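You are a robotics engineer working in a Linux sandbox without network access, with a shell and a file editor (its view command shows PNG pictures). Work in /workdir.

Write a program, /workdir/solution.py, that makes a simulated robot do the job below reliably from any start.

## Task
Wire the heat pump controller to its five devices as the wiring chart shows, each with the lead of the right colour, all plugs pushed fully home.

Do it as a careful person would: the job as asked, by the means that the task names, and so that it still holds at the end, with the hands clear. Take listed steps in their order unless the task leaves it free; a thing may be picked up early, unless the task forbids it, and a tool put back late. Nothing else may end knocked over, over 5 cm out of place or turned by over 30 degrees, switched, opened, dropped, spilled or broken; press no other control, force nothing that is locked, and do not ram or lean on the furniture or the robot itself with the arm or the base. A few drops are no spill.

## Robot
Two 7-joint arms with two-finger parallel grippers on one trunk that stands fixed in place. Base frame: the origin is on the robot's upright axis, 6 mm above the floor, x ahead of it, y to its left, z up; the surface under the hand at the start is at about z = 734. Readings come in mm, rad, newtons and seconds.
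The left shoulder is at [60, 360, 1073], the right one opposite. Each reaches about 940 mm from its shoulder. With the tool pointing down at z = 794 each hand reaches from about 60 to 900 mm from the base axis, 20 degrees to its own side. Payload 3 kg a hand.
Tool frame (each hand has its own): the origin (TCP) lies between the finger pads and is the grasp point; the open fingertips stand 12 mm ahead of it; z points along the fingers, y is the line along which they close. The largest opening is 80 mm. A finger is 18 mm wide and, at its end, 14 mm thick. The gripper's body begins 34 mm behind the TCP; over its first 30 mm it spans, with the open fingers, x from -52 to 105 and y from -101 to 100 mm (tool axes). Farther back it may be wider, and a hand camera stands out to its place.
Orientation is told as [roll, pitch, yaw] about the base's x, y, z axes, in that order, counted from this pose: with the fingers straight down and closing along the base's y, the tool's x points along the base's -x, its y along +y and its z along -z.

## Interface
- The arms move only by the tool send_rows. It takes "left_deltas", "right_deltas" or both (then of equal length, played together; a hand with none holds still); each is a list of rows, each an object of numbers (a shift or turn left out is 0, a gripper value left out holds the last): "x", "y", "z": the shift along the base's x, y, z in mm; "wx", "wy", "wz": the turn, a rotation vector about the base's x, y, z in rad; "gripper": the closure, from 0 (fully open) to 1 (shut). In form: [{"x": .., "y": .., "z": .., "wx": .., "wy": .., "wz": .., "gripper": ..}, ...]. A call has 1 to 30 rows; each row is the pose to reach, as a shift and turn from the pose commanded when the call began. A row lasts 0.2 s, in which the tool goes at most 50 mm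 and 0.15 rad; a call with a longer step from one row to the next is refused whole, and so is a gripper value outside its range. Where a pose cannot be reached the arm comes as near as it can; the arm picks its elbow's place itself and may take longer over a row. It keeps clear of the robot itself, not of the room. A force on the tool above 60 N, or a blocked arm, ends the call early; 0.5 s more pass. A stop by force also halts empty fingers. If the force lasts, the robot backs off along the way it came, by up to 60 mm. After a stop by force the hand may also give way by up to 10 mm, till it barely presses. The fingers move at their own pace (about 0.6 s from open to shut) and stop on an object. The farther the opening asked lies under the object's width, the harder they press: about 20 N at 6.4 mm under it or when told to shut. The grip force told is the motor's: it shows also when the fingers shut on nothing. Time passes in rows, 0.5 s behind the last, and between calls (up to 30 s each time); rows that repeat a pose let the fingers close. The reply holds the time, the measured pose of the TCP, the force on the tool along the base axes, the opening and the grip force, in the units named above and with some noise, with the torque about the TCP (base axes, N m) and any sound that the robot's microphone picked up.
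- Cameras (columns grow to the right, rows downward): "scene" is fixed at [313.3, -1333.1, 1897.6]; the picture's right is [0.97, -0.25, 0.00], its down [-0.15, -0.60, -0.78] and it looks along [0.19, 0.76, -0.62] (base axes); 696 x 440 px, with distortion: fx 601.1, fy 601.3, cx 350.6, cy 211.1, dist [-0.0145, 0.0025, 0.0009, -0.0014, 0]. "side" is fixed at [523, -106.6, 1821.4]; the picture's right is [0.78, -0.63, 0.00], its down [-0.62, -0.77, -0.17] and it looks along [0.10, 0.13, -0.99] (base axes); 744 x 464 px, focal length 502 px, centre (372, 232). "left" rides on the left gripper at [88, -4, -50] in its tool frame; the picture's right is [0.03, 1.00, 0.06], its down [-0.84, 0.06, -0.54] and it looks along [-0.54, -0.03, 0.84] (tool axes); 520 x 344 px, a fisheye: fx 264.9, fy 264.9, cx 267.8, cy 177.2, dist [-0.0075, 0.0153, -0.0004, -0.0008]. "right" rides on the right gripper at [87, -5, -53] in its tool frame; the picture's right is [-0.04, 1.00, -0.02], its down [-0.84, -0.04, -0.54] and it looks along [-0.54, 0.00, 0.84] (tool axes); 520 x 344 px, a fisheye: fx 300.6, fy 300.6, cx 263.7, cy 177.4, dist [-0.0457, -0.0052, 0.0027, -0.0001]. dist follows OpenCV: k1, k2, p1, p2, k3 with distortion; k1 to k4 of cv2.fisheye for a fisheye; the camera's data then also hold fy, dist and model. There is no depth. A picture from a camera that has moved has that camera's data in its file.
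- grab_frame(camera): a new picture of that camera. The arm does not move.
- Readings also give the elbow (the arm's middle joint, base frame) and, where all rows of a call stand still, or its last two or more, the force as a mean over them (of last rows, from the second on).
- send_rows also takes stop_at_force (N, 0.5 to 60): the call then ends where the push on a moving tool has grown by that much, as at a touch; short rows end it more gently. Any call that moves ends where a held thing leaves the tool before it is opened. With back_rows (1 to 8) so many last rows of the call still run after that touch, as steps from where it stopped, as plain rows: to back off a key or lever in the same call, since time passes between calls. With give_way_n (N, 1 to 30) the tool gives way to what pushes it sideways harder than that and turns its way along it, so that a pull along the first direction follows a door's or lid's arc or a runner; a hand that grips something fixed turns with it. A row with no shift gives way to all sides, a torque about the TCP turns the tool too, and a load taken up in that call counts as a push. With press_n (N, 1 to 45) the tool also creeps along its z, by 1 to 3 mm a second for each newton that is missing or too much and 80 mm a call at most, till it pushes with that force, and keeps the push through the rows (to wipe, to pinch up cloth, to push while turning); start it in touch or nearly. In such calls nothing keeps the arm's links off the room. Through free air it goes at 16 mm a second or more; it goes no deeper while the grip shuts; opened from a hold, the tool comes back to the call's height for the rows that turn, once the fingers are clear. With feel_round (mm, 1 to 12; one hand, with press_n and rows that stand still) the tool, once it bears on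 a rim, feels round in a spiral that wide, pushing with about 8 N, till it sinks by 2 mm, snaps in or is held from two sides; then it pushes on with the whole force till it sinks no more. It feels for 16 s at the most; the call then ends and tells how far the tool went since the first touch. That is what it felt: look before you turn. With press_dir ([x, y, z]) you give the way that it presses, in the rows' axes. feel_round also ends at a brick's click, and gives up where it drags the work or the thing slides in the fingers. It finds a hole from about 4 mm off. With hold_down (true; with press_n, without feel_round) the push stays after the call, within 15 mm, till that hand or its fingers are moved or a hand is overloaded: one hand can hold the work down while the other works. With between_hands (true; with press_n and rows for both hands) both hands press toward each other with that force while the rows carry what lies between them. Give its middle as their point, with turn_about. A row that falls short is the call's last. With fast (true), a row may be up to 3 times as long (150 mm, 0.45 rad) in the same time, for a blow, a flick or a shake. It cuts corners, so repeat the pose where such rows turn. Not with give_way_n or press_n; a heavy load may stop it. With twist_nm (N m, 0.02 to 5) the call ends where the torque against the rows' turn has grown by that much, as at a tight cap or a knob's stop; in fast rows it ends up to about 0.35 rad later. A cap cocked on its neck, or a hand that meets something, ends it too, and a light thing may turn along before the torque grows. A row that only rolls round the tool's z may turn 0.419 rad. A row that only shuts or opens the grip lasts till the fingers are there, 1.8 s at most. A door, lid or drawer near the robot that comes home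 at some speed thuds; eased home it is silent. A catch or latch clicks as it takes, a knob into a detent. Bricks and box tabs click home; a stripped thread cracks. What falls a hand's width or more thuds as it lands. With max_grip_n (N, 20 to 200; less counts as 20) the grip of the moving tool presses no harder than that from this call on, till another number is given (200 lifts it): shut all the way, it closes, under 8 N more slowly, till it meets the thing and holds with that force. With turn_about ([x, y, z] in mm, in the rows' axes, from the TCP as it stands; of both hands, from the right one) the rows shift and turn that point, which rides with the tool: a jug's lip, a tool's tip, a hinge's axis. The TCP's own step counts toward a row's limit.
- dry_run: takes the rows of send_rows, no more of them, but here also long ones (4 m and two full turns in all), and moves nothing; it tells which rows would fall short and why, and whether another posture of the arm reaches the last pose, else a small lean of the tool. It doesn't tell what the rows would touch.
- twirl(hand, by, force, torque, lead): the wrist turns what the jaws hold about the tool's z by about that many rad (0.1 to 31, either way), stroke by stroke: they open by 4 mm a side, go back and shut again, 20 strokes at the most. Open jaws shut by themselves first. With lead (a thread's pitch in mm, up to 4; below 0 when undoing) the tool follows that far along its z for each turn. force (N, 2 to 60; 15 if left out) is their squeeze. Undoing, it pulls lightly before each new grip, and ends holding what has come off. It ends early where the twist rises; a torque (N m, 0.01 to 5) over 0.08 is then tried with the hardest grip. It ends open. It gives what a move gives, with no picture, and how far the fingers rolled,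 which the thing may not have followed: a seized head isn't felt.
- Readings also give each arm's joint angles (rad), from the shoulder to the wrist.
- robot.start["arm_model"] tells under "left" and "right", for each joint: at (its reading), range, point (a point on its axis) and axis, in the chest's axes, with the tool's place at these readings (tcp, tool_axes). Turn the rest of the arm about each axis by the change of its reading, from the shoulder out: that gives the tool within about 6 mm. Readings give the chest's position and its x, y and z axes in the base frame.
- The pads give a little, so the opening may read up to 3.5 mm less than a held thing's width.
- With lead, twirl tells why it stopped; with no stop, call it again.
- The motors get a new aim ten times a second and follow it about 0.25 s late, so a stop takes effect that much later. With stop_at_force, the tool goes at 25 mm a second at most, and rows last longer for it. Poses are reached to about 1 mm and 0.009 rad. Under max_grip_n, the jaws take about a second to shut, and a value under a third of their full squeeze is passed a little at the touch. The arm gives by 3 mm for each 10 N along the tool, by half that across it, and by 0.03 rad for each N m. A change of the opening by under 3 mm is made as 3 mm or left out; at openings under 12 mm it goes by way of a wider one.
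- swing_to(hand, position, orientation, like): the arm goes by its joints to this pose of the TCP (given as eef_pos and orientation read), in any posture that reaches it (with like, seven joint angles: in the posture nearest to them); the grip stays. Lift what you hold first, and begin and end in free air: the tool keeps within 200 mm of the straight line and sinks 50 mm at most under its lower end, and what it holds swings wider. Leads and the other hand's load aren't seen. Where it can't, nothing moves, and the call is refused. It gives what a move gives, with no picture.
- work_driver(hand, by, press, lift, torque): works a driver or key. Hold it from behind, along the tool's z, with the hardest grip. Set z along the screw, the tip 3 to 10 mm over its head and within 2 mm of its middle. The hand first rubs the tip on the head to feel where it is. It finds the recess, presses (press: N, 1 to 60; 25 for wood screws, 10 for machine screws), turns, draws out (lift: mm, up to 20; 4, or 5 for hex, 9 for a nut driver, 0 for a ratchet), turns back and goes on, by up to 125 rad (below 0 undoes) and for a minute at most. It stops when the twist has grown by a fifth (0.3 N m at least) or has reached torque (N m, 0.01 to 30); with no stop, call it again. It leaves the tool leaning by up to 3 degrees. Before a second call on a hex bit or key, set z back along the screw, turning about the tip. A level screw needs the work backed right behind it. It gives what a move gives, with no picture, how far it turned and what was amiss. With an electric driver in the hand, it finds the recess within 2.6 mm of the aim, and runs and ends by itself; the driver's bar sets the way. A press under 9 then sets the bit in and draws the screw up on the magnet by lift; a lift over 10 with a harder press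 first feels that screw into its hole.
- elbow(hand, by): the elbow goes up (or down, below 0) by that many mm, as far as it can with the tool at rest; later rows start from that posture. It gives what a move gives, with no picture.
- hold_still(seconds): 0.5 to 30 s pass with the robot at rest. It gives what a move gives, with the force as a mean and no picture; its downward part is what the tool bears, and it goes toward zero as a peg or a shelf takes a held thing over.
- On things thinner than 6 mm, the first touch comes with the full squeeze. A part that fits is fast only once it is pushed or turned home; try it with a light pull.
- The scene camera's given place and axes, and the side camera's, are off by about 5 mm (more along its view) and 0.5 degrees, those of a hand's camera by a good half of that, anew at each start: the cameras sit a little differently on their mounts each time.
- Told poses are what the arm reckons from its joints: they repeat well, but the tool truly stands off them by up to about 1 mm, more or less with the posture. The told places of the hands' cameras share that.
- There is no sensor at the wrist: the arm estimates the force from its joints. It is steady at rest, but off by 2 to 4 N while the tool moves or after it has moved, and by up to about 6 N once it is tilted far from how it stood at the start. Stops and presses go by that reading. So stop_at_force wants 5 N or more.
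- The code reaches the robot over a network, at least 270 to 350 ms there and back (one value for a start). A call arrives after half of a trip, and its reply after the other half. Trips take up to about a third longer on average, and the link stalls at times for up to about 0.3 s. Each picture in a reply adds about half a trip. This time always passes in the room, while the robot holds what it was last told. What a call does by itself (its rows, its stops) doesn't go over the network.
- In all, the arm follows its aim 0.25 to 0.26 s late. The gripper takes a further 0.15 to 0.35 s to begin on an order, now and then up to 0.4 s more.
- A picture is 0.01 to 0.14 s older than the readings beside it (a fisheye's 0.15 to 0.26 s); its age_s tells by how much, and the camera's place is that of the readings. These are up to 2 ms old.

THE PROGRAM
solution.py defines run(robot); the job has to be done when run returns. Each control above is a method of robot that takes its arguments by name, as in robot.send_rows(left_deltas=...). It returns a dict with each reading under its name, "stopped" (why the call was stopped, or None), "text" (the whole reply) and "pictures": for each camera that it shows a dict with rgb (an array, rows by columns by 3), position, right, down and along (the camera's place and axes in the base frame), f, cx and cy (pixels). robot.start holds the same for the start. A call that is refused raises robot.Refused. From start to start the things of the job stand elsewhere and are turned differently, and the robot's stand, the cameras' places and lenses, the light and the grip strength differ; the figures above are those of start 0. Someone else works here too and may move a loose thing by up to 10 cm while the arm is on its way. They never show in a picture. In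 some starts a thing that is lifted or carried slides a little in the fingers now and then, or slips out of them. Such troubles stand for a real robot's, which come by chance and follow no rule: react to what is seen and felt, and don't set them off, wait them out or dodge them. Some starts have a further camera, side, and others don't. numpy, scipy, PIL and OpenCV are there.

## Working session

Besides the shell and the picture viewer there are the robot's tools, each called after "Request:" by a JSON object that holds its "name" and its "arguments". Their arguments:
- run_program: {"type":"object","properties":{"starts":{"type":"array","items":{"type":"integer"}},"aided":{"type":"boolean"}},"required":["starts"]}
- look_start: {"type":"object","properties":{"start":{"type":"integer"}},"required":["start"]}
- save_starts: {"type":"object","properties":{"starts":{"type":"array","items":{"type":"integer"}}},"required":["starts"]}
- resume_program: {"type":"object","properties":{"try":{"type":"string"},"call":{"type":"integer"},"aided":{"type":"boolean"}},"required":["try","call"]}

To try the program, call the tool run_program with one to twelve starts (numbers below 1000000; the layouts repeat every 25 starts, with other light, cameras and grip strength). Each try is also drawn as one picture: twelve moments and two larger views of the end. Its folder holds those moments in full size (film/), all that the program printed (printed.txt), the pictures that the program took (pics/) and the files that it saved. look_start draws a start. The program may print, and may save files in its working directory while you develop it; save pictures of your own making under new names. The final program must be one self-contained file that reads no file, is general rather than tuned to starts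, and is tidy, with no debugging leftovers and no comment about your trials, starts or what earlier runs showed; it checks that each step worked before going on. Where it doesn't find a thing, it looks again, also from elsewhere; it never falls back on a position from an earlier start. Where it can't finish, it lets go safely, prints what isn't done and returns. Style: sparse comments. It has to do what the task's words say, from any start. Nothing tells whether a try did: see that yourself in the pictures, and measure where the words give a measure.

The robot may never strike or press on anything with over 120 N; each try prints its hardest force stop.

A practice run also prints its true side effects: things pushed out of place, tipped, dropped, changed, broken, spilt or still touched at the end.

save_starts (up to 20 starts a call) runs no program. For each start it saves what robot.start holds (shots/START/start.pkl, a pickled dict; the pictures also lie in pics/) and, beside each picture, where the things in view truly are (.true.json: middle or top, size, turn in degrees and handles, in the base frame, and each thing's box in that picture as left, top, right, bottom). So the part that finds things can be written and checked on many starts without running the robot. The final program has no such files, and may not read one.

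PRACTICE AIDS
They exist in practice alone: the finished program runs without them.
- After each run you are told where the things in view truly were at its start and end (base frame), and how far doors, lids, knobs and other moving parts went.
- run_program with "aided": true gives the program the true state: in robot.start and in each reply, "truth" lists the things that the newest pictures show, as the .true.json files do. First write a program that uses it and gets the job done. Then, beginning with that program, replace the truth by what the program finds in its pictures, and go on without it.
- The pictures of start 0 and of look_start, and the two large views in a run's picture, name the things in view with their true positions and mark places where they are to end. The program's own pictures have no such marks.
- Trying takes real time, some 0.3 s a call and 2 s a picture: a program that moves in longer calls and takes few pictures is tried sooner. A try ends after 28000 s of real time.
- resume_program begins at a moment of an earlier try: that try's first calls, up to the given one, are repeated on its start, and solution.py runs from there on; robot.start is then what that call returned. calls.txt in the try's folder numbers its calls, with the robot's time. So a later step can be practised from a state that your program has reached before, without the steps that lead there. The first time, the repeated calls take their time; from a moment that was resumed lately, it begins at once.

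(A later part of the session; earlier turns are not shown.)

```bash
cd /workdir && cat src/e_arms.py src/f_plan.py
```

```text
# ---------------------------------------------------------------- arms

SIDE = {"left": 1, "right": -1}
FULL_OPENING = 80.0
POSE_TOLERANCE = np.repeat([1.5, 0.015], 3)


def pose(position, yaw=0.0, lean=0.0):
    """Position, roll, pitch and yaw; with a lean above 0 the fingers point forward."""
    return np.r_[position, 0.0, -lean, yaw]


def shifted(start, shift):
    return start + np.r_[shift, 0, 0, 0]


def rest_pose(hand):
    return pose([470, 480 * SIDE[hand], 1040])


def reach(hand, poses):
    """The poses with their yaw brought into the wrist's range, and how many mm the arm has to spare."""
    poses = np.array(poses, float, ndmin=2)
    fingers = tool_axes(*poses[:, 3:].T)[:, :, 2]
    flange = poses[:, :3] - 207 * fingers - [60, 360 * SIDE[hand], 1073]
    wrist = flange - 88 * unit(flange - fingers * (flange * fingers).sum(1, keepdims=True))
    middle = np.arctan2(flange[:, 1], flange[:, 0]) - SIDE[hand] * np.pi / 4
    poses[:, 5] = middle + wrap(poses[:, 5] - middle)
    return poses, np.where(abs(poses[:, 5] - middle) < 2.76, 697 - np.linalg.norm(wrist, axis=1), -100)


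def within_reach(hand, goal):
    for _ in range(40):
        if reach(hand, goal)[1][0] < 5:
            goal = shifted(goal, 5 * unit([-150, 360 * SIDE[hand] - goal[1], 0]))
    return goal


class Arms:
    """Moves the hands through absolute poses and takes pictures with their cameras."""

    def __init__(self, robot):
        self.robot = robot
        self.reply = robot.start
        self.aim = {hand: self.measured(hand, 0.0) for hand in HANDS}
        self.mounts = {hand: np.zeros(6) for hand in HANDS}
        self.sounds = []
        self.brackets = {}
        for hand in HANDS:
            view = View(robot.grab_frame(camera=hand)["pictures"][hand])
            self.brackets[hand] = (view.axes.T @ tool_axes(*self.aim[hand][3:]),
                                   (self.aim[hand][:3] - view.pos) @ view.axes)

    def measured(self, hand, near_yaw=None):
        now = np.r_[self.reply[hand + "_eef_pos"], self.reply[hand + "_orientation"]].astype(float)
        near_yaw = self.aim[hand][5] if near_yaw is None else near_yaw
        now[5] = near_yaw + wrap(now[5] - near_yaw)
        return now

    def force(self, hand):
        return np.array(self.reply[hand + "_wrist_force"], float)

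    def opening(self, hand):
        return float(self.reply[hand + "_grip_width"])

    def send(self, **arguments):
        self.reply = self.robot.send_rows(**arguments)
        self.sounds += re.findall("snap|pop", str(self.reply.get("heard")))

    def move(self, hand, *poses, **options):
        return self.move_together({hand: poses}, **options)

    def move_together(self, paths, opening=None, step=45.0, rest=1, touching=False, **options):
        """Runs each hand through its poses. Tells whether they got there unhindered."""
        tracks = {}
        for hand, poses in paths.items():
            track, last = [], self.aim[hand]
            for goal in poses:
                change = goal - last
                count = int(max(np.linalg.norm(change[:3]) / step, np.linalg.norm(change[3:]) / 0.12)) + 1
                track += [last + change * (k + 1) / count for k in range(count)]
                last = goal
            tracks[hand] = track or [last]
        length = max(map(len, tracks.values())) + rest
        for first in range(0, length, 24):
            rows = {}
            for hand, track in tracks.items():
                part = [track[min(k, len(track) - 1)] for k in range(first, min(first + 24, length))]
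                rows[hand + "_deltas"] = [self._row(self.aim[hand], goal, opening) for goal in part]
            self.send(**rows, **options)
            hindered = bool(self.reply["stopped"]) or "out of reach" in self.reply["text"]
            astray = False
            for hand, track in tracks.items():
                self.aim[hand] = track[min(first + 24, len(track)) - 1].copy()
                error = self.measured(hand) - self.aim[hand]
                close = np.linalg.norm(error[:3]) < 4.5 and np.linalg.norm(error[3:]) < 0.028
                astray |= hindered and not close
                if hindered:
                    self.aim[hand] += error
                elif not touching and (close or np.linalg.norm(self.force(hand)) < 8):
                    self.aim[hand] += error * np.where(abs(error) > POSE_TOLERANCE, 1.0, 0.25)
            if self.reply["stopped"] or astray:
                return False
        return True

    def straighten(self, hand):
        """Brings an elbow that has wandered sideways back over the arm."""
        if abs(self.reply[hand + "_joint angles"][2]) > 0.55:
            rest, outward = rest_pose(hand), 0.28 * SIDE[hand]
            with contextlib.suppress(self.robot.Refused):
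                self.reply = self.robot.swing_to(hand=hand, position=rest[:3].tolist(), orientation=rest[3:].tolist(),
                                                 like=[outward, -0.3, 0, 2.4, 0, 1.0, outward])
                self.aim[hand] = self.measured(hand, 0.0)
            note('  straightened', hand, self.reply[hand + "_joint angles"], self.reply["stopped"])

    def feel_for_hole(self, hand, way):
        self.send(**{hand + "_deltas": [{}] * 5}, press_n=12, press_dir=list(map(float, way)), feel_round=5)
        self.aim[hand] = self.measured(hand)

    @staticmethod
    def _row(start, goal, opening):
        change = np.r_[goal[:3] - start[:3], turn_between(tool_axes(*start[3:]), tool_axes(*goal[3:]))]
        row = dict(zip(("x", "y", "z", "wx", "wy", "wz"), map(float, change)))
        if opening is not None:
            row["gripper"] = float(np.clip(1 - opening / FULL_OPENING, 0, 1))
        return row

    def look(self, hand):
        view = View(self.robot.grab_frame(camera=hand)["pictures"][hand])
        axes, offset = self.brackets[hand]
        view.hand, view.tool, view.tcp = hand, view.axes @ axes, view.pos + view.axes @ offset
        view.opening = self.opening(hand)
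        return view.remounted(self.mounts[hand])

    def look_from(self, poses):
        paths = {hand: [within_reach(hand, goal)] for hand, goal in poses.items()}
        self.move_together(paths, opening=FULL_OPENING, rest=2)
        return [self.look(hand) for hand in poses]


# ---------------------------------------------------------------- planning

CORD_LENGTH = 470.0
HOME_GAP = 19.7
INSERT_LEANS = (0.18, 0.26, 0.34)
HOLD_LEANS = (0.0, 0.3, -0.3, -0.55)
SIDE_ENTRIES = (20, -20, 36, -36)
BARRED = 100.0

Choice = collections.namedtuple("Choice", "pose opening point facing roomy cost")
Grip = collections.namedtuple("Grip", "hand pose opening entry point length facing cost")
Step = collections.namedtuple("Step", "action plug grip jack target cost")


def tip_drop(lean):
    """How far the fingertips reach below the TCP."""
    return 12 * np.cos(lean) + 9 * abs(np.sin(lean))


def grip_pose(row, point, yaw, lean, floor):
    """The pose that has a point between the pads, with the fingertips at least `floor` above the table."""
    rise = max((row.table + floor + tip_drop(lean) - point[2]) * (row.gap(point) < row.depth + 20), 5.0)
    return pose(point + rise * (UP - np.tan(lean) * direction(yaw)), yaw, lean)


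def hand_outline():
    """Points on the lower edges of the hand in tool axes, and how each moves along y as the jaws open."""
    points = [(x, y, z, 0) for x, z in ((21, -34), (-21, -34), (28, -80), (-28, -80)) for y in np.linspace(-101, 101, 9)]
    points += [(x, sign * y, z, 0) for x, y, z in ((-52, 17, -46), (106, 25, -38), (70, 25, -58)) for sign in (1, -1)]
    points += [(x, sign * y, z, sign / 2) for x in (-9, 9) for y, z in ((0, 12), (14, 12), (27, -24)) for sign in (1, -1)]
    return np.array(points, float)


HAND_OUTLINE = hand_outline()


def hand_distances(poses, openings, points):
    """For each pose and point, the distance from the hand, which includes the room between the jaws."""
    x, y, z = np.moveaxis((points - poses[:, None, :3]) @ tool_axes(*poses[:, 3:].T), -1, 0).astype(np.float32)
    y, most = abs(y), np.maximum.reduce
    jaws = most([abs(x) - 9, y - openings[:, None] / 2 - 14 - np.clip(-0.6 * (z + 2), 0, 13), z - 12])
    body = most([abs(x) - 22, y - 101, z + 34])
    cameras = most([x - 107, -52 - x, y - 24, z + 38 + np.clip(0.64 * (100 - x), 0, 8)])
    return np.minimum.reduce([jaws, body, cameras])


def tangle(poses, openings, cords, caught, pinned):
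    """The cost of coming down with cords between the fingertips (caught) or under them (pinned)."""
    tips = poses[:, :3] + 10 * tool_axes(*poses[:, 3:].T)[:, :, 2]
    x, y, z = np.moveaxis(cords - tips[:, None], -1, 0)
    cos, sin = np.cos(poses[:, 5:]), np.sin(poses[:, 5:])
    along, across = abs(x * cos + y * sin) - 9, abs(y * cos - x * sin) - openings[:, None] / 2
    cost = np.maximum(caught * ramp(np.maximum(along, across), 3, -1),
                      pinned * ramp(np.maximum(along, across - 14), 3, -1))
    return (cost * ramp(z, -9, -5)).max(1, initial=0)


def jaw_opening(half_width, skew):
    """The opening that leaves a lane of this width at an angle between the jaws."""
    return 2 * (9 * np.tan(abs(skew)) + half_width / np.cos(skew))


def cheapest(steps):
    return min((step for step in steps if step.cost < BARRED), key=lambda step: step.cost, default=None)


class Planner:
    """Picks the next step: plug in what can be gripped well, or first move what cannot."""

    def __init__(self, row, wiring, scene, setbacks):
        self.row, self.wiring, self.scene, self.setbacks = row, wiring, scene, setbacks
        self.corners, self.places = row.corners(), {}

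    def obstruction(self, poses, openings, plugs):
        """A cost for the devices, the table and the plugs that the hand would meet in each pose."""
        outline = HAND_OUTLINE[:, :3] + openings[:, None, None] * HAND_OUTLINE[:, 3:] * [0, 1, 0]
        outline = outline @ tool_axes(*poses[:, 3:].T).transpose(0, 2, 1) + poses[:, None, :3]
        room = np.min([self.row.clearance(outline).min(1), hand_distances(poses, openings, self.corners).min(1),
                       outline[:, HAND_OUTLINE[:, 3] == 0, 2].min(1) - self.row.table - 3], 0)
        stubs = [plug.spine(-44, -22) for plug in plugs if plug not in self.scene.loose]
        spines = np.reshape([plug.spine() for plug in plugs] + stubs, (-1, 3))
        radii = np.r_[np.tile([3, 4, 7, 7, 7, 7, 7.7, 7, 3, 2], len(plugs)), np.tile(np.linspace(-10, 2, 10), len(stubs))]
        nearest = (hand_distances(poses, openings, spines) - radii).min(1, initial=99)
        return np.where(room < 2.5, BARRED, ramp(room, 7, 2.5)) + 12 * ramp(nearest, 3, -4) ** 2

    def cords_near(self, plug, own, points):
        """The cord points round some places, without those along `own` that belong to the plug's lead."""
        cords = [cord[cKDTree(own).query(cord)[0] > 6] if colour == plug.colour else cord
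                 for colour, cord in self.scene.cords.items()]
        cords = np.concatenate(cords)
        return cords[cKDTree(np.asarray(points)[:, :2]).query(cords[:, :2])[0] < 80]

    def entries(self, plug, length, choices, plugs, cords, caught, pinned):
        """The ways into each choice of grip, as the shift to where the hand comes down and a cost.

        It may come straight down, push raised cords aside, or slide in over the pin past a plug that lies close."""
        poses, openings = choices.pose, choices.opening
        hover = 12.0 if length else 18.0
        low = cords[:, 2] < choices.point[0, 2] + hover - 3
        there = self.obstruction(poses, openings, plugs) + tangle(poses, openings, cords, caught * low, pinned * low)
        overhead = tangle(poses, openings, cords[~low], 7, 4.5)
        yield np.zeros((len(poses), 3)), there + overhead
        for offset in SIDE_ENTRIES if overhead.any() else ():
            entry = offset * tool_axes(*poses[:, 3:].T)[:, :, 1] + hover * UP
            beside = np.c_[poses[:, :3] + entry, poses[:, 3:]]
            yield entry, (there + 0.8 + 0.02 * abs(offset) + 2 * ~choices.roomy
                          + tangle(beside, openings, cords[~low], 7, 4.5) + self.obstruction(beside, openings, plugs))
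        if not length:
            entry = np.tile(42 * direction(heading(plug.axis)) + UP, (len(poses), 1))
            lane = [np.c_[poses[:, :3] + share * entry, poses[:, 3:]] for share in (0, 0.5, 1)]
            firm = [other for other in plugs if other not in self.scene.loose]
            yield entry, (1.3 + BARRED * (openings > 26) + self.obstruction(lane[-1], openings, plugs)
                          + self.obstruction(poses, openings, firm)
                          + np.max([tangle(part, openings, cords, caught, pinned) for part in lane], 0))

    def grips(self, plug, length, choices, *surroundings):
        """The choices of grip, so far along the cord from the plug, that each hand can reach; the best first."""
        choices = Choice(*map(np.array, zip(*choices)))
        entries, costs = map(np.array, zip(*self.entries(plug, length, choices, *surroundings)))
        entries, poses = entries[costs.argmin(0), range(costs.shape[1])], choices.pose
        costs = choices.cost + costs.min(0) + self.snare(plug, length)
        for failed in self.setbacks:
            same = np.linalg.norm(choices.point - failed.grip.point, axis=1) < 15
            costs += same * np.where(abs(wrap(poses[:, 5] - failed.grip.pose[5])) < 0.2, 1.5, 0.9)
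        grips = []
        for hand in HANDS:
            turned, spare = reach(hand, poses)
            spare = np.minimum(spare, reach(hand, np.c_[poses[:, :3] + entries, poses[:, 3:]])[1])
            total = costs + 0.5 * ramp(spare, 25, 0) + 0.1 * abs(turned[:, 5]) - 0.0005 * SIDE[hand] * poses[:, 1]
            grips += [Grip(hand, turned[k], choices.opening[k], entries[k], choices.point[k], length, choices.facing[k], total[k])
                      for k in np.flatnonzero((spare > 0) & (costs < BARRED))]
        return sorted(grips, key=lambda grip: grip.cost)

    def tension(self, colour, other):
        """From 0 to 1: how taut two finished leads would be if they were hooked round each other."""
        middles = [self.row.side(self.row.jacks[list(self.wiring[name])]).mean() for name in (colour, other)]
        return ramp(np.ptp(middles) - CORD_LENGTH, -220, -110)

    def snare(self, plug, length):
        """A cost for the fastened leads that a loose plug would be hooked round if it were lifted by this grip."""
        cost = 0.0
        for colour, places in self.scene.overpasses(plug).items() if plug in self.scene.loose else ():
            beyond = places[places > length - 8] if length else places
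            if len(beyond):
                ends = sum(jack in self.scene.plugged for jack in self.wiring[colour])
                passes = len(places) + sum(len(self.scene.overpasses(mate)[colour]) for mate in self.mates(plug))
                cost += 0.6 * ends ** 2 * ramp(beyond.min() - length, 70, 40)
                cost += 5 * (ends == 2) * (passes % 2) * self.tension(plug.colour, colour)
        return cost

    def body_grips(self, plug, leans, facings=(1,), asides=(0,)):
        choices = []
        for lean, facing, skew, along, aside in itertools.product(leans, facings, np.arange(-4, 5) * 0.19, (-1, -5, 3), asides):
            yaw = heading(facing * plug.axis) + skew
            point = plug.centre + (along - 5 * abs(skew)) * plug.axis
            middle = point + aside * direction(yaw + np.pi / 2)
            cost = 2 * abs(lean) + 3 * skew ** 2 + 0.1 * abs(along + 1) + 0.12 * abs(aside) + 2 * abs(plug.rise)
            choices.append(Choice(grip_pose(self.row, middle, yaw, np.clip(lean + facing * plug.rise, -0.6, 0.5), 1.3),
                                  jaw_opening(12.2, skew), point, facing, True, cost))
        cords = self.cords_near(plug, self.scene.path(plug)[:6], [plug.centre])
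        over = ramp(cords[:, 2] - plug.centre[2], -3, 3)
        return self.grips(plug, 0.0, choices, self.others(plug), cords, 1 + 6 * over, 1.4 + 3 * over)

    def cord_grips(self, plug, places):
        """For each hand, the best grip at each of these places of the cord's path."""
        path, grips = self.scene.path(plug), []
        for k in (k for k in places if k < len(path) - 2):
            along, choices = unit(path[k - 2] - path[k + 2]), []
            doubled = any(np.linalg.norm(self.scene.path(mate)[:64 - k] - path[k], axis=1).min() < 10
                          for mate in self.mates(plug))
            for lean, facing, skew, roomy in itertools.product(HOLD_LEANS, (1, -1), np.arange(-3, 4) * 0.33, (False, True)):
                if not roomy or abs(skew) < 0.5:
                    cost = abs(lean) + 1.6 * skew ** 2 + 2.5 * along[2] ** 2 + 3 * doubled - 0.1 * roomy
                    choices.append(Choice(grip_pose(self.row, path[k], heading(facing * along) + skew, lean, -0.3),
                                          jaw_opening(12.5 if roomy else 6.5, skew), path[k], facing, roomy, cost))
            cords = self.cords_near(plug, path[max(k - 6, 0):k + 7], path[k:k + 1])
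            flat = 1 if k > 3 else ramp(path[k, 2] - self.row.table, 6, 4)
            found = self.grips(plug, 20.0 + 6 * k, choices, self.scene.plugs, cords, 5, 1.5 + 3 * flat)
            for hand in HANDS:
                grips += [grip for grip in found if grip.hand == hand][:1]
        return grips

    def mates(self, plug):
        return [other for other in self.others(plug) if other.colour == plug.colour]

    def others(self, plug):
        return [other for other in self.scene.plugs if other is not plug]

    def open_jacks(self, plug):
        return [jack for jack in self.wiring[plug.colour] if jack not in self.scene.plugged]

    def peril(self, plug):
        """From 0 to 1: how easily the plug could roll off the table."""
        return ramp(self.row.depth - self.row.gap(plug.centre), 70, 25)

    def spare_at_jack(self, hand, jack, lean):
        pressed = self.row.jacks[jack] - (HOME_GAP - 7) * self.row.normal + 7 * UP
        return reach(hand, pose(pressed, self.row.yaw, lean))[1][0]

    def harm(self, step):
        """A cost for how much a step would disturb the lead's other plug, or put loose plugs in the shade of this one."""
        row, plug, cost = self.row, step.plug, 0.0
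        for mate in (mate for mate in self.mates(plug) if mate in self.scene.loose):
            if step.action == "plug_in":
                goal = row.jacks[step.jack]
                its_side = np.sign(np.cross(plug.axis, mate.centre - plug.centre)[2])
                crossed = ramp(its_side * (row.side(goal) - row.side(mate.centre)), -60, 60)
                cost += 5 * self.peril(mate) + crossed + ramp(np.linalg.norm(goal - mate.centre), 280, 450) * 2
            else:
                cost += 5 * max(self.peril(mate) - self.peril(plug), 0)
        for other in self.scene.loose:
            if step.action == "plug_in" and other is not plug:
                aside = abs(row.side(other.centre) - row.side(row.jacks[step.jack]))
                cost += 2.5 * ramp(aside, 75, 30) * ramp(row.gap(other.centre), 170, 90)
        return cost

    def insertions(self, plug, grips):
        steps = []
        for jack, hand in itertools.product(self.open_jacks(plug), HANDS):
            if self.spare_at_jack(hand, jack, INSERT_LEANS[-1]) < 0:
                continue
            ways = []
            for grip in [grip for grip in grips if grip.hand == hand][:80]:
                lean = -grip.pose[4] - plug.rise
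                spare = self.spare_at_jack(hand, jack, lean)
                twist = 2 * ramp(abs(grip.pose[5] - self.row.yaw), 2.6, 3.8) * (len(self.open_jacks(plug)) - 0.8)
                if spare > 0 and 0.15 < lean < 0.45:
                    ways.append(Step("plug_in", plug, grip, jack, None, grip.cost + twist + ramp(spare, 12, 0)))
            steps.append(cheapest(ways))
        return list(filter(None, steps))

    def place_costs(self, plug, centres, yaws):
        """How hard the plug would be to pick up and plug in from each of these places."""
        poses = np.array([grip_pose(self.row, centre, yaw, 0.2, 1.3) for centre, yaw in zip(centres, yaws)])
        others = self.others(plug)
        cords = self.cords_near(plug, self.scene.path(plug)[:45], centres)
        openings = np.full(len(poses), 34.0)
        cost = np.minimum(self.obstruction(poses, openings, others) + tangle(poses, openings, cords, 2, 2), 6)
        things = np.concatenate([cords] + [other.spine() for other in others])
        cost += ramp(cKDTree(things[:, :2]).query(centres[:, :2])[0], 45, 10)
        gaps = self.row.gap(centres)
        cost += 2 * ramp(gaps, 115, 45) + 8 * ramp(self.row.depth - gaps, 110, 10) ** 2
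        hands = [hand for hand in HANDS
                 if any(self.spare_at_jack(hand, jack, INSERT_LEANS[-1]) > 0 for jack in self.open_jacks(plug))]
        spare = np.max([reach(hand, poses)[1] for hand in hands or HANDS], 0)
        return cost + 3 * ramp(spare, 25, 0) + 0.01 * np.maximum(-spare, 0)

    def tether_costs(self, plug, points, length):
        """A cost for taking the cord, so far from the plug, to places where it pulls at the lead's other end."""
        cost = np.zeros(len(points))
        for mate in self.mates(plug):
            slack = CORD_LENGTH - length - np.linalg.norm(points - mate.centre + 40 * mate.axis, axis=1)
            cost += ramp(slack, 120, 0) if mate in self.scene.loose else BARRED * (slack < 50)
        return cost

    def carry(self, plug, grip):
        """The best step that lays the plug down elsewhere."""
        row, length = self.row, grip.length
        sides = [row.side(plug.centre)] + [row.side(row.jacks[jack]) for jack in self.open_jacks(plug)]
        places = itertools.product(np.arange(95, row.depth - 55, 22), np.arange(max(min(sides) - 66, -400), min(max(sides) + 67, 400), 22),
                                   row.yaw + np.arange(-4, 5) * 0.5)
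        centres, yaws = map(np.array, zip(*[(row.point(gap, side, 8.5), yaw) for gap, side, yaw in places]))
        points = centres - 0.95 * length * direction(yaws, 0 * yaws).T
        lean, floor = (0.0, 14) if length else (np.clip(-grip.pose[4] - grip.facing * plug.rise, -0.55, 0.36), 2.5)
        poses, spare = reach(grip.hand, [grip_pose(row, point, yaw + np.pi * (grip.facing < 0), lean, floor)
                                         for point, yaw in zip(points, yaws)])
        trail = centres - self.scene.path(plug)[:42][-1]
        moved = np.linalg.norm(centres - plug.centre, axis=1)
        if plug not in self.places:
            self.places[plug] = self.place_costs(plug, centres, yaws)
        cost = (self.places[plug] + self.tether_costs(plug, points, length)
                + self.tether_costs(plug, centres + length * UP, length)
                + self.obstruction(poses, np.full(len(poses), 24.0), self.others(plug))
                + BARRED * (spare < 5) + 2 * ramp(row.gap(points) - row.depth, -50, 30)
                + 0.002 * moved + 3 * (moved < 30) + 0.4 * abs(wrap(yaws - np.arctan2(trail[:, 1], trail[:, 0])))
                + 0.15 * (poses[:, 5] - grip.pose[5]) ** 2)
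        return Step("lay_down", plug, grip, None, poses[cost.argmin()], 1.2 + self.unwieldy(plug, grip) + cost.min())

    def unwieldy(self, plug, grip):
        """A grip's cost for carrying: far from the plug it gives little control, least of all over a wholly loose lead."""
        tried = sum(earlier.plug.colour == plug.colour and abs(earlier.grip.length - grip.length) < 20
                    for earlier in self.setbacks)
        free_ends = len(self.open_jacks(plug))
        return grip.cost + 0.01 * grip.length + 2 * free_ends ** 2 * ramp(grip.length, 105, 190) + 0.3 * tried ** 1.5

    def steps_for(self, plug):
        steps = self.insertions(plug, self.body_grips(plug, INSERT_LEANS, asides=(0, -2.5, 2.5)))
        if min((step.cost for step in steps), default=BARRED) > 2.8:
            by_body = self.body_grips(plug, HOLD_LEANS, facings=(1, -1))
            by_cord = sorted(self.cord_grips(plug, (2, 4, *range(3, 36, 2))), key=lambda grip: self.unwieldy(plug, grip))
            for hand, (grips, count) in itertools.product(HANDS, ((by_body, 2), (by_cord, 3))):
                steps += [self.carry(plug, grip) for grip in [grip for grip in grips if grip.hand == hand][:count]]
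        if min((step.cost for step in steps), default=BARRED) > 8:
            steps += [self.haul(mate) for mate in self.mates(plug) if mate not in self.scene.loose]
        return [step for step in steps if step and step.cost < BARRED]

    def haul(self, plug):
        """A step that draws in the cord of a seated plug whose mate cannot be seen or gripped."""
        row, steps = self.row, []
        for grip, sign in itertools.product(self.cord_grips(plug, range(22, 62, 2)), (1, -1)):
            point = row.point(150, row.side(plug.centre) + sign * min(0.62 * grip.length, 160), 10)
            target = grip_pose(row, point, grip.pose[5], 0.0, 18)
            cords = self.cords_near(plug, self.scene.path(plug), [point])
            opening = np.array([20.0])
            cost = (self.obstruction(target[None], opening, self.others(plug)) + tangle(target[None], opening, cords, 2, 2))[0]
            cost += 0.03 * max(300 - grip.length, 0) + BARRED * (reach(grip.hand, target)[1][0] < 0)
            steps.append(Step("haul_in", plug, grip, None, target, 7 + grip.cost + cost))
        return cheapest(steps)

    def push(self, jack):
        """A step that takes a plug by its boot and pushes it home."""
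        plug = self.scene.plugged[jack]
        point = plug.centre - (10.25 * self.row.scale + 12) * self.row.normal
        choices = [Choice(grip_pose(self.row, point, self.row.yaw, lean, 0), 20.0, point, 1, True, lean) for lean in INSERT_LEANS]
        cords = self.cords_near(plug, self.scene.path(plug)[:8], [point])
        grips = self.grips(plug, 20.0, choices, self.others(plug), cords, 2, 1)
        return cheapest([Step("push_home", plug, grip, jack, None, grip.cost) for grip in grips
                         if self.spare_at_jack(grip.hand, jack, -grip.pose[4]) > -12])

    def rank(self, step, last):
        """Plugs that may fall come first, and leads whose cord would cover other plugs come late."""
        row, colour, free_ends = self.row, step.plug.colour, len(self.open_jacks(step.plug))
        span, covered = row.side(row.jacks[list(self.wiring[colour])]), 0.0
        for other in self.scene.loose:
            if other.colour != colour and span.min() - 40 < row.side(other.centre) < span.max() + 40:
                hooked = 5 * self.tension(colour, other.colour) * ramp(row.gap(other.centre), 230, 150)
                covered += 0.3 + ramp(row.gap(other.centre), 190, 70) + hooked / max(free_ends, 1) ** 3
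        if step.action == "lay_down":
            covered *= 1 - 0.8 * ramp(row.gap(step.plug.centre), 70, 40)
        urgency = 4 * self.peril(step.plug) * free_ends ** 2
        if step.action == "push_home":
            urgency = 20
        elif step.action == "haul_in":
            urgency = 12 if row.gap(self.scene.path(step.plug)[-1]) > row.depth - 15 and not self.mates(step.plug) else 0
        if last and last.plug.colour == colour:
            urgency += 4 if last.jack is None and step.jack is not None else 1
        tried = sum(failed.plug.colour == colour for failed in self.setbacks)
        return 0.7 * step.cost + 0.5 * self.harm(step) + covered - urgency + 0.4 * tried

    def next_step(self, unseated, last):
        steps = [self.push(jack) for jack in unseated]
        steps += [self.haul(plug) for plug in self.scene.plugged.values() if not self.mates(plug)]
        for plug in self.scene.loose:
            steps.append(min(self.steps_for(plug), key=lambda step: step.cost + 0.5 * self.harm(step), default=None))
        note('options', ' '.join('%s%s%s%.1f/%.1f' % (s.plug.colour[0], s.action[0].upper(), ('%d:' % s.grip.length) * bool(s.grip.length), s.cost, self.rank(s, last)) for s in steps if s))
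        return min(filter(None, steps), key=lambda step: self.rank(step, last), default=None)
```

```bash
cd /workdir && cat src/d_leads.py src/a_geom.py
```

```text
# ---------------------------------------------------------------- leads

COLOURS = ("red", "green", "blue", "yellow", "white")
TINTS = {"red": (1, -1, 0), "green": (-1, 1, 0), "blue": (-1, 0, 1), "yellow": (0.5, 0.5, -1), "white": (0.3, 0.3, 0.4)}
DARK, BARE, ANY_LEAD, SHOWN = range(5, 9)


def ramp(value, low, high):
    return np.clip((value - low) / (high - low), 0, 1)


def beside_hand(view):
    """The pixels that the gripper does not hide."""
    mask = np.zeros((view.height, view.width), np.uint8)
    mask[1:-1, 1:-1] = 1
    half = view.opening / 2
    for sign in (1, -1):
        for ys, zs in (((half - 1, half + 16), (-8, 13)), ((half - 1, half + 30), (-34, -4))):
            corners = np.array(list(itertools.product((-11, 11), sign * np.array(ys), zs))) @ view.tool.T + view.tcp
            cv2.fillConvexPoly(mask, cv2.convexHull(np.int32(view.project(corners))), 0)
    rim = view.project(np.array([[22, y, -32] for y in range(-100, 101, 20)]) @ view.tool.T + view.tcp)
    cv2.fillPoly(mask, [np.int32(np.r_[rim, rim[[-1, 0]] + [0, view.height]])], 0)
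    return mask * (cv2.erode(cv2.blur(view.rgb.max(-1), (9, 9)), np.ones((15, 15))) > 5)


def classify(view, row):
    """Gives the view layers, 0 to 1, for each colour of lead, for black and for bare table."""
    shown = beside_hand(view)
    spots = grid(row.origin, row.right, -row.normal, np.arange(-500, 500, 8), np.arange(20, 250, 8))
    on_table = view.sample(spots)[view.sample(spots, shown) > 0]
    table = np.median(on_table if len(on_table) > 40 else view.rgb[shown > 0], 0)
    r, g, b = np.log((cv2.GaussianBlur(np.float32(view.rgb), (0, 0), 0.6) + 8) / np.float32(table + 8)).transpose(2, 0, 1)
    warm, cold = r - g, b - g
    leads = [ramp(warm + 0.35 * cold, 0.42, 0.85),
             ramp(np.minimum(-warm, -cold), 0.07, 0.35),
             ramp(cold - 0.3 * warm, 0.14, 0.42),
             ramp(-cold, 0.35, 0.8) * ramp(warm, 0, 0.15) * ramp(-cold - warm, -0.1, 0.1) * ramp(r, -0.2, 0.1),
             ramp(r, 0.25, 0.55) * ramp(b, -0.12, 0.08) * ramp(warm, 0.04, 0.12) * ramp(warm, 0.65, 0.5)]
    bare = ramp(np.hypot(warm, cold), 0.2, 0.08) * ramp(g, 0.55, 0.3)
    dark = ramp(np.maximum(np.maximum(r - 0.3, g), b), -0.3, -0.75) * (1 - np.max(leads, 0)) * (1 - 0.6 * bare)
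    view.layers = np.float32(np.stack(leads + [dark, bare, np.max(leads, 0), shown]) * shown)
    return view


def trace_colour(views, row, colour):
    """Points along the middle of everything thin that has this colour, and how thick it is there."""
    layer = COLOURS.index(colour)
    heights = np.arange(-29.0, 135.0, 1.5)
    votes = []
    for view in views:
        hit = cv2.dilate(0.7 * view.layers[layer] + 0.3 * view.layers[ANY_LEAD], np.ones((3, 3)))
        votes.append((cv2.GaussianBlur(hit, (0, 0), 1.6) - 0.3) * view.layers[SHOWN])
    cloud = [np.zeros((0, 4))]
    for view in views:
        depth = cv2.distanceTransform(np.uint8(view.layers[layer] > 0.4), cv2.DIST_L2, 5)
        smooth = cv2.GaussianBlur(depth, (0, 0), 1.0)
        crests = sum((smooth > np.roll(smooth, (j, i), (0, 1))) & (smooth >= np.roll(smooth, (-j, -i), (0, 1)))
                     for j, i in ((0, 1), (1, 0), (1, 1), (1, -1)))
        pixels = np.argwhere((crests >= 2) & (depth > 0))[:, ::-1]
        pixels = pixels[view.rays(pixels)[:, 2] < -0.45]
        if not len(pixels):
            continue
        rays = view.rays(pixels)
        ranges = (row.table + heights - view.pos[2]) / rays[:, 2:]
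        points = view.pos + ranges[..., None] * rays[:, None]
        support = sum(other.sample(points, vote) for other, vote in zip(views, votes) if other is not view)
        support *= (heights > 0) | (row.gap(points) > row.depth)
        best = np.arange(len(rays)), np.argmax(support - 0.002 * abs(heights), axis=1)
        radii = (depth[pixels[:, 1], pixels[:, 0]] - 0.5) * ranges[best] / view.focal[0]
        kept = (support[best] > 0.5) & (radii < 16) & (row.clearance(points[best]) > 2) & (row.gap(points[best]) > -60)
        cloud.append(np.c_[points[best], radii][kept])
    cloud = np.concatenate(cloud)
    cloud = cloud[cKDTree(cloud[:, :3]).query_ball_point(cloud[:, :3], 4.0, return_length=True) >= 5]
    cloud = cloud[supported(cloud[:, :3], row)]
    return cloud[:, :3], cloud[:, 3]


def supported(points, row):
    """Which points belong to a long strand that rests on the table or hangs from a jack."""
    pairs = cKDTree(points).query_pairs(12.0, output_type="ndarray")
    count, strands = connected_components(coo_matrix((np.ones(len(pairs)), pairs.T), (len(points),) * 2), False)
    borne = (abs(points[:, 2] - row.table - 7) < 9) | (cKDTree(row.jacks - 50 * row.normal).query(points)[0] < 12)
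    real = [k for k in range(count)
            if borne[strands == k].any() and np.linalg.norm(np.ptp(points[strands == k], axis=0)) > 40]
    return borne | (cKDTree(points[np.isin(strands, real)]).query(points)[0] < 30)


def thinned(points, spacing):
    """One mean point for each occupied cell."""
    cell = np.unique(np.floor(points / spacing), axis=0, return_inverse=True)[1].ravel()
    return np.stack([np.bincount(cell, column) for column in points.T], 1) / np.bincount(cell)[:, None]


class Plug:
    """A plug: the middle of its coloured body, and the way that its pin points."""

    def __init__(self, colour, centre, axis, score=1.0):
        self.colour, self.centre, self.axis, self.score = colour, centre, axis, score
        self.rise = float(np.arcsin(axis[2])) if abs(axis[2]) > 0.1 else 0.0

    def spine(self, start=-18.0, end=27.0):
        return self.centre + np.linspace(start, end, 10)[:, None] * self.axis

    def distance(self, points):
        offset = points - self.centre
        return np.linalg.norm(offset - np.clip(offset @ self.axis, -18, 27)[..., None] * self.axis, axis=-1)


def plug_marks():
    """Spots on and round a plug (along, across, toward the eye) and what colour, black and table count there."""
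    marks = [(s, u, np.sqrt(49 - u * u), 1.0, -0.3, -0.3) for s in (-8, 0, 8.5) for u in (-5.5, 0, 5.5)]
    marks += [(s, 0, r, -1.0, 2.0, -0.5) for s, r in ((-13, 4), (-15, 3.6), (-17, 3.3))]
    marks += [(s, 0, 2, 0.7, 0, -0.3) for s in (-23, -27)]
    marks += [(s, u, np.sqrt(59 - u * u), -0.6, 0, -0.6) for s in (13.5, 18) for u in (-5.5, 0, 5.5)]
    marks += [(s, 0, 1.7, 0, 0, -0.6) for s in (23, 27)]
    marks += [(s, sign * u, 0, -0.35, -0.15, 0.15) for sign in (1, -1)
              for s, u in ((-25, 6), (-17, 7), (-6, 9.5), (6, 9.5), (16, 10.5), (26, 6))]
    return np.array(marks)


PLUG_MARKS = plug_marks()


def plug_scores(views, row, colour, centres, axes):
    """How well the pictures show a plug in each of these places; about 1 at best."""
    spots, weights = PLUG_MARKS[:, :3, None] * row.scale, PLUG_MARKS[:, 3:].copy()
    if colour == "white":
        weights[PLUG_MARKS[:, 0] > 11, 0] *= 0.2
    total, count = 0.0, 0.1 * len(views)
    for view in views:
        sight = view.pos - centres
        across = np.cross(axes, unit(sight))
        clarity = (across ** 2).sum(-1) * np.minimum(300 / np.linalg.norm(sight, axis=-1), 1.5) ** 2
        across = unit(across)
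        points = centres[:, None] + sum(spots[:, k] * way[:, None]
                                        for k, way in enumerate((axes, across, np.cross(across, axes))))
        seen = view.sample(points, np.dstack(view.layers[[COLOURS.index(colour), DARK, BARE, SHOWN]]))
        total = total + clarity * (seen[..., :3] * weights).sum((1, 2))
        count = count + clarity * seen[..., 3].mean(1)
    return total / count / 14


def search(rate, guess, spreads):
    """The parameters round a guess that are rated best, and their rating."""
    random = np.random.default_rng(0)
    mean, scatter = np.asarray(guess, float), np.diag(spreads) ** 2
    for _ in range(9):
        trials = random.multivariate_normal(mean, scatter, 160, method="cholesky")
        ratings = rate(trials)
        best = trials[np.argsort(-ratings)[:20]]
        scatter = 0.2 * scatter + 0.8 * (best - mean).T @ (best - mean) / len(best)
        mean = best.mean(0)
    return mean, float(ratings.max())


def refine_plug(views, row, plug):
    def rate(q):
        q[:, 2] = np.maximum(q[:, 2], row.table + 5.5 + 12 * abs(np.sin(q[:, 4])))
        return plug_scores(views, row, plug.colour, q[:, :3], direction(q[:, 3], q[:, 4]).T) - 0.1 * abs(q[:, 4])

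    q, rating = search(rate, np.r_[plug.centre, heading(plug.axis), np.arcsin(plug.axis[2])], [3, 3, 3, 0.2, 0.15])
    return Plug(plug.colour, q[:3], direction(*q[3:]), rating + 0.1 * abs(q[4]))


def held_plug(view, row, guess):
    """The plug between the pads, from the outline of its coloured body."""
    tint = np.log(np.float32(view.rgb) + 10) @ np.float32(TINTS[guess.colour])
    rims = [(-9.6, 7.0, angle, 1) for angle in np.linspace(-np.pi - 0.2, 0.2, 16) if abs(np.cos(angle)) > 0.4]
    rims += [(10.25, 7.0, angle, 1) for angle in np.linspace(0, np.pi, 14)]
    rims += [(-10.25, 4.5, angle, -1) for angle in np.linspace(-0.2, np.pi + 0.2, 12)]
    along, radius, angle, outward = np.array(rims).T[..., None]

    def places(q):
        return guess.centre + q[..., :3] @ [row.normal, row.right, UP], direction(row.yaw + 0 * q[..., 3], q[..., 3]).T

    def rate(q):
        centres, axes = (part[:, None] for part in places(q))
        radial = np.cos(angle) * row.right + np.sin(angle) * np.cross(row.right, axes)
        edges = 0.0
        for width in (0.5, 1.2):
            on, off = (view.sample(centres + row.scale * (along * axes + (radius + step) * radial), tint)
                       for step in (-width * outward, width * outward))
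            edges = edges + np.tanh((on - off) / 0.5).mean(1) / 2
        return edges - 0.01 * ((q / [5, 1, 3, 0.12]) ** 2).sum(1)

    q, rating = search(rate, search(rate, np.zeros(4), [5, 0.7, 2.5, 0.08])[0], [2, 0.3, 0.7, 0.05])
    return Plug(guess.colour, *places(q), rating)


def guess_plugs(views, row, colour, thick_points):
    """Rough fits round the places where a lead looks thick, the best first."""
    if not len(thick_points):
        return []
    seeds = thinned(thick_points, 4.0)[:300]
    seeds = np.concatenate([seeds + shift for shift in ([0, 0, 0], [5, 0, 0], [-5, 0, 0], [0, 5, 0], [0, -5, 0])])
    ways = np.array([direction(yaw, rise) for rise, count in ((0, 24), (0.5, 12), (-0.5, 12), (-1.0, 8))
                     for yaw in np.arange(count) * 2 * np.pi / count])
    guesses = []
    for part in np.array_split(thinned(seeds, 3.5), 4):
        if len(part):
            scores = plug_scores(views, row, colour, np.repeat(part, len(ways), 0), np.tile(ways, (len(part), 1)))
            guesses += [Plug(colour, seed, ways[line.argmax()], line.max())
                        for seed, line in zip(part, scores.reshape(len(part), -1))]
    return sorted(guesses, key=lambda plug: -plug.score)


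def find_plugs(views, row, guesses, known, earlier):
    """The plugs of one lead besides the known ones; one that lies where it lay before may be partly hidden."""
    def apart(plug, others, room):
        return all(np.linalg.norm(plug.centre - other.centre) > room for other in others)

    def belief(plug):
        return plug.score + 0.16 * (not apart(plug, earlier, 4))

    tried, fitted, plugs = list(known), [], list(known)
    for guess in guesses:
        if guess.score > 0.15 and len(fitted) < 6 and apart(guess, tried + fitted, 8):
            tried.append(guess)
            fitted.append(refine_plug(views, row, guess))
    fitted += [refine_plug(views, row, plug) for plug in earlier if apart(plug, fitted, 4)]
    for plug in sorted(fitted, key=belief, reverse=True):
        if belief(plug) > 0.42 and apart(plug, plugs, 11.5):
            plugs.append(plug)
    return plugs[len(known):2]


def follow_cord(plug, cord):
    """Points 6 mm apart along the cord, from the plug on."""
    path, way, blind = [plug.centre - 20 * plug.axis], -plug.axis, 0
    while len(path) < 66 and blind < 5:
        offset = cord - path[-1]
        ahead, aside = offset @ way, np.linalg.norm(np.cross(offset, way), axis=1)
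        near = (ahead > 4) & (ahead < 15) & (aside < 2.5 + 0.55 * ahead)
        blind = 0 if near.any() else blind + 1
        if near.any():
            way = unit(np.exp(-(aside[near] / ahead[near] / 0.5) ** 2) @ offset[near])
        path.append(path[-1] + 6 * way)
    return np.array(path[:len(path) - blind])


def table_depth(views, row):
    """How far the table reaches in front of the faces."""
    gaps = np.arange(400.0, 150.0, -2)
    spots = grid(row.origin, -row.normal, row.right, gaps, np.arange(-400, 400, 8))
    bare, shown = (sum(view.sample(spots, view.layers[layer]) for view in views).sum(0) for layer in (BARE, SHOWN))
    return float(gaps[np.argmax(bare > 0.7 * shown + 10)])


def plug_at_jack(views, row, colour, jack):
    """The best fit of a plug that stands straight in this jack."""
    centres = row.jacks[jack] - np.arange(15.0, 32.0, 0.2)[:, None] * row.normal
    scores = plug_scores(views, row, colour, centres, np.tile(row.normal, (len(centres), 1)))
    return Plug(colour, centres[ndimage.gaussian_filter1d(scores, 4).argmax()], row.normal, float(scores.max()))


class Scene:
    """The leads as a set of pictures shows them."""

    def __init__(self, views, row, wiring, earlier):
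        self.plugged, self.loose, self.cords = {}, [], {}
        for colour, jacks in wiring.items():
            fits = {jack: plug_at_jack(views, row, colour, jack) for jack in jacks}
            plugged = {jack: plug for jack, plug in fits.items() if plug.score > 0.22}
            points, radii = trace_colour(views, row, colour)
            self.plugged.update(plugged)
            if len(plugged) < 2:
                self.loose += find_plugs(views, row, guess_plugs(views, row, colour, points[radii > 4.2]),
                                         list(plugged.values()), [plug for plug in earlier if plug.colour == colour])
            self.cords[colour] = thinned(points, 3.0)
            note('jackfit', colour, [(round(p.score, 2), round(float(row.gap(p.centre)), 1)) for p in fits.values()])
        for plug in self.plugs:
            for colour, spine in ((plug.colour, plug.spine()), ("white", plug.spine(12))):
                self.cords[colour] = self.cords[colour][cKDTree(spine).query(self.cords[colour])[0] > 10.5]

    @property
    def plugs(self):
        return self.loose + list(self.plugged.values())

    @functools.lru_cache(16)
    def path(self, plug):
        return follow_cord(plug, self.cords[plug.colour])

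    @functools.lru_cache(16)
    def overpasses(self, plug):
        """For each other lead, at what distances behind this plug it lies across the plug's half of the lead."""
        line = np.r_[plug.centre - np.arange(-28, 20, 6)[:, None] * plug.axis, self.path(plug)[:36]]
        lengths, places = 6.0 * np.arange(len(line)) - 28, {}
        for colour, cord in self.cords.items():
            apart = np.linalg.norm(line[:, None, :2] - cord[:, :2], axis=-1)
            higher = ((cord[:, 2] - line[:, 2:]) * (apart < 10)).sum(1) > 0
            over = higher & (apart.min(1, initial=99) < 4.5) & (colour != plug.colour)
            places[colour] = lengths[over & ~np.r_[over[1:], False] & ~np.r_[over[2:], False, False]]
        return places
import collections
import contextlib
import copy
import functools
import itertools
import re

import cv2
import numpy as np
from scipy import ndimage
from scipy.optimize import least_squares, linear_sum_assignment
from scipy.sparse import coo_matrix
from scipy.sparse.csgraph import connected_components
from scipy.spatial import cKDTree
from scipy.spatial.transform import Rotation

HANDS = ("left", "right")
UP = np.array([0.0, 0.0, 1.0])
TOOL_DOWN = np.diag([-1.0, 1.0, -1.0])


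def unit(v):
    v = np.asarray(v, float)
    return v / np.maximum(np.linalg.norm(v, axis=-1, keepdims=True), 1e-12)


def wrap(angle):
    return (angle + np.pi) % (2 * np.pi) - np.pi


def heading(v):
    return float(np.arctan2(v[1], v[0]))


def direction(yaw, rise=0.0):
    return np.array([np.cos(yaw) * np.cos(rise), np.sin(yaw) * np.cos(rise), np.sin(rise)])


def turn(rotvec):
    return Rotation.from_rotvec(rotvec).as_matrix()


def turn_between(start, end):
    return Rotation.from_matrix(end @ start.T).as_rotvec()


def tool_axes(roll, pitch, yaw):
    return Rotation.from_euler("xyz", np.transpose([roll, pitch, yaw])).as_matrix() @ TOOL_DOWN


class View:
    """One picture with its camera model."""

    def __init__(self, picture):
        self.rgb = np.ascontiguousarray(picture["rgb"], dtype=np.uint8)
        self.height, self.width = self.rgb.shape[:2]
        self.pos = np.array(picture["position"], float)
        u, _, vt = np.linalg.svd(np.array([picture[k] for k in ("right", "down", "along")], float).T)
        self.axes = u @ vt
        self.focal = np.array([picture["f"], picture.get("fy", picture["f"])], float)
        self.centre = np.array([picture["cx"], picture["cy"]], float)
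        self.fisheye = picture.get("model") == "fisheye"
        self.dist = np.array(picture.get("dist", np.zeros(5)), float)
        self.hand = self.tcp = self.tool = self.opening = self.rings = self.layers = None

    def remounted(self, mount):
        """The view with its camera shifted (mm, tool axes) and turned (mrad) on the hand."""
        view = copy.copy(self)
        view.pos, view.axes = self.pos + self.tool @ mount[:3], self.axes @ turn(mount[3:] / 1000)
        return view

    def _bend(self, theta):
        k, t2 = self.dist, theta * theta
        return theta * (1 + t2 * (k[0] + t2 * (k[1] + t2 * (k[2] + t2 * k[3]))))

    def project(self, points):
        c = (np.asarray(points, float) - self.pos) @ self.axes
        if self.fisheye:
            r = np.maximum(np.hypot(c[..., 0], c[..., 1]), 1e-9)
            xy = c[..., :2] * (self._bend(np.minimum(np.arctan2(r, c[..., 2]), 1.5)) / r)[..., None]
        else:
            xy = c[..., :2] / np.maximum(c[..., 2:], 1e-3)
            r2 = np.minimum((xy ** 2).sum(-1, keepdims=True), 2.0)
            xy = xy * (1 + r2 * (self.dist[0] + r2 * self.dist[1]))
        return xy * self.focal + self.centre

    def rays(self, pixels):
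        xy = (np.asarray(pixels, float) - self.centre) / self.focal
        r = np.maximum(np.linalg.norm(xy, axis=-1, keepdims=True), 1e-9)
        if self.fisheye:
            theta = r.copy()
            for _ in range(8):
                theta += r - self._bend(theta)
            c = np.concatenate([xy / r * np.sin(theta), np.cos(theta)], -1)
        else:
            xy = xy / (1 + r ** 2 * (self.dist[0] + r ** 2 * self.dist[1]))
            c = unit(np.concatenate([xy, np.ones_like(r)], -1))
        return c @ self.axes.T

    def on_plane(self, pixels, point, normal=UP):
        d = self.rays(pixels)
        return self.pos + d * (((np.asarray(point) - self.pos) @ normal) / (d @ normal))[..., None]

    def sample(self, points, image=None):
        px = self.project(points).astype(np.float32)
        image = self.rgb if image is None else image
        return cv2.remap(image, px[..., 0], px[..., 1], cv2.INTER_LINEAR)


def grid(origin, right, down, xs, ys):
    return origin + np.asarray(xs)[None, :, None] * right + np.asarray(ys)[:, None, None] * down


def meet(origins, rays):
    """The point nearest to all rays."""
    across = np.eye(3) - rays[:, :, None] * rays[:, None, :]
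    return np.linalg.solve(across.sum(0), np.einsum("nij,nj->i", across, origins))
```

```bash
cd /workdir && cat tmp/exp66.py; cat runs/017_start66/calls.txt | tail -20; cat runs/017_start66/printed.txt | tail; ls runs/017_start66; cat tools/build.sh; cat tools/debug_tail.py
```

```text
def run(robot):
    job=Job(robot); arms=job.arms; job.row=row=Row(np.array([[813.872895151399, 280.1790312224274, 790.5969323351688], [801.8458952703489, 170.75902366660404, 790.5194731440996], [790.0086355974934, 60.306862774932775, 790.5712862628216], [784.9323349089408, 13.558435317512217, 790.6009055287435], [779.785062092706, -33.15246150194019, 790.6960466709156], [774.7132440654952, -79.8989555648246, 790.7528096126437], [769.6202751257014, -126.6527838131696, 790.8024292544894], [759.4677862483079, -222.06846611380038, 790.7679093841098], [750.0119136786948, -306.5510669100847, 790.4660457814282], [740.7000846820432, -395.9624243247454, 790.8962746461874]])); h='left'
    def show(tag):
        print(tag,row.gap(arms.aim[h][:3]).round(),job.height(h).round(),arms.force(h),arms.opening(h))
        cv2.imwrite(tag+'.png',np.hstack([arms.look(k).rgb for k in HANDS])[...,::-1])
    start=arms.aim[h]
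    arms.move(h,job.above(start,110,35),step=20)
    arms.move('right',pose(row.point(60,-190,150),row.yaw+1.3,0.7)); show('a')
    arms.move(h,opening=80,rest=3); show('b')
    clear=job.above(start,230,190)
    ok=arms.move(h,clear,stop_at_force=15); show('c')
    for k,d in enumerate(([0,0.5,0],[0,-0.5,0],[0,0,0.9],[0,0,-0.9])):
        if ok: break
        arms.move(h,job.above(start,140,70),step=20); arms.move(h,job.above(start,140,70)+np.r_[0,0,0,d],stop_at_force=15)
        ok=arms.move(h,clear+np.r_[0,0,0,d],stop_at_force=15); show('d%d'%k)
425 909.8 s send_rows
426 912.1 s send_rows
427 913.5 s send_rows
428 915.0 s send_rows
429 916.5 s send_rows
430 917.9 s send_rows
431 919.4 s send_rows
432 922.0 s send_rows
433 922.4 s grab_frame
434 923.0 s grab_frame
435 925.0 s send_rows
436 928.5 s send_rows
437 928.8 s grab_frame
438 929.4 s grab_frame
439 932.8 s send_rows
440 933.2 s grab_frame
441 933.7 s grab_frame
442 943.0 s send_rows
443 943.4 s grab_frame
444 943.9 s grab_frame
a.png
b.png
c.png
calls.txt
film
film.png
log.pkl
out.txt
pics
printed.txt
solution.py
#!/bin/bash
cd /workdir
if [ "$1" = final ]; then cat src/*.py | grep -v -E '^\s*note\(' > solution.py; else cat src/*.py $2 tools/debug_tail.py > solution.py; fi
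python3 -m py_compile solution.py && wc -l solution.py


import pickle as _pickle, sys as _sys, traceback as _tb, time as _time
class _Spy:
    def __init__(s,robot):
        s._r=robot; s.start=robot.start; s.Refused=robot.Refused; s.n=0; s.f=open('log.pkl','wb'); s.truth={}
        _pickle.dump(('start',{},robot.start),s.f)
    def __getattr__(s,name):
        def call(**kw):
            r=getattr(s._r,name)(**kw); s.n+=1
            q=dict(r)
            q['pictures']={c:{**p,'rgb':cv2.imencode('.png',np.asarray(p['rgb'],np.uint8))[1]} for c,p in r.get('pictures',{}).items()}
            _pickle.dump((name,kw,q),s.f); s.f.flush()
            odd=[l[:110] for l in r['text'].split('\n') if l.startswith(('heard','stopped')) or 'out of reach' in l or 'went since' in l]
            if odd and name!='dry_run': print('      [%d]'%s.n,odd)
            return r
        return call
_run=run
_scenes=[]
def note(*a):
    if a[0]=='scene':
        _,job,sc,st=a; row=job.row; P=lambda p:(p.colour,p.centre,p.axis,p.score)
        _scenes.append(dict(n=_spy.n,jacks=row.jacks,depth=row.depth,mounts=job.arms.mounts,wiring=job.wiring,cords=sc.cords,loose=[P(p) for p in sc.loose],plugged={j:P(p) for j,p in sc.plugged.items()},
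            seated=set(job.seated),step=st and (P(st.plug),tuple(st.grip),st.jack,st.target,st.cost,st.action)))
        _pickle.dump(_scenes,open('scenes.pkl','wb'))
        a=['STEP',len(_scenes)-1,'t=%.0f'%job.arms.reply['time_s'],'in',len(sc.plugged),'loose',len(sc.loose)]
        if st: a+=[st.plug.colour,'at gap %.0f side %.0f h %.0f hd %.0f rise %.2f'%(row.gap(st.plug.centre),row.side(st.plug.centre),st.plug.centre[2]-row.table,np.degrees(heading(st.plug.axis)-row.yaw),st.plug.rise),
            st.grip.hand,st.action,st.jack if st.jack is not None else 'L%.0f'%st.grip.length,'cost %.1f/%.1f open %.0f%s lean %.2f'%(st.grip.cost,st.cost,st.grip.opening,'e%.0f'%np.linalg.norm(st.grip.entry) if st.grip.entry.any() else '',-st.grip.pose[4])]
    print('[%d %.0fs]'%(_spy.n,_time.process_time()),*a,flush=True)
def run(robot):
    global _spy
    np.set_printoptions(precision=2,suppress=True,linewidth=170)
    keep=_sys.stdout; _sys.stdout=open('out.txt','w'); _spy=_Spy(robot)
    try: _run(_spy)
    except Exception: _tb.print_exc(file=_sys.stdout); print('CRASH',file=keep)
    finally: _sys.stdout.flush(); _sys.stdout=keep
```

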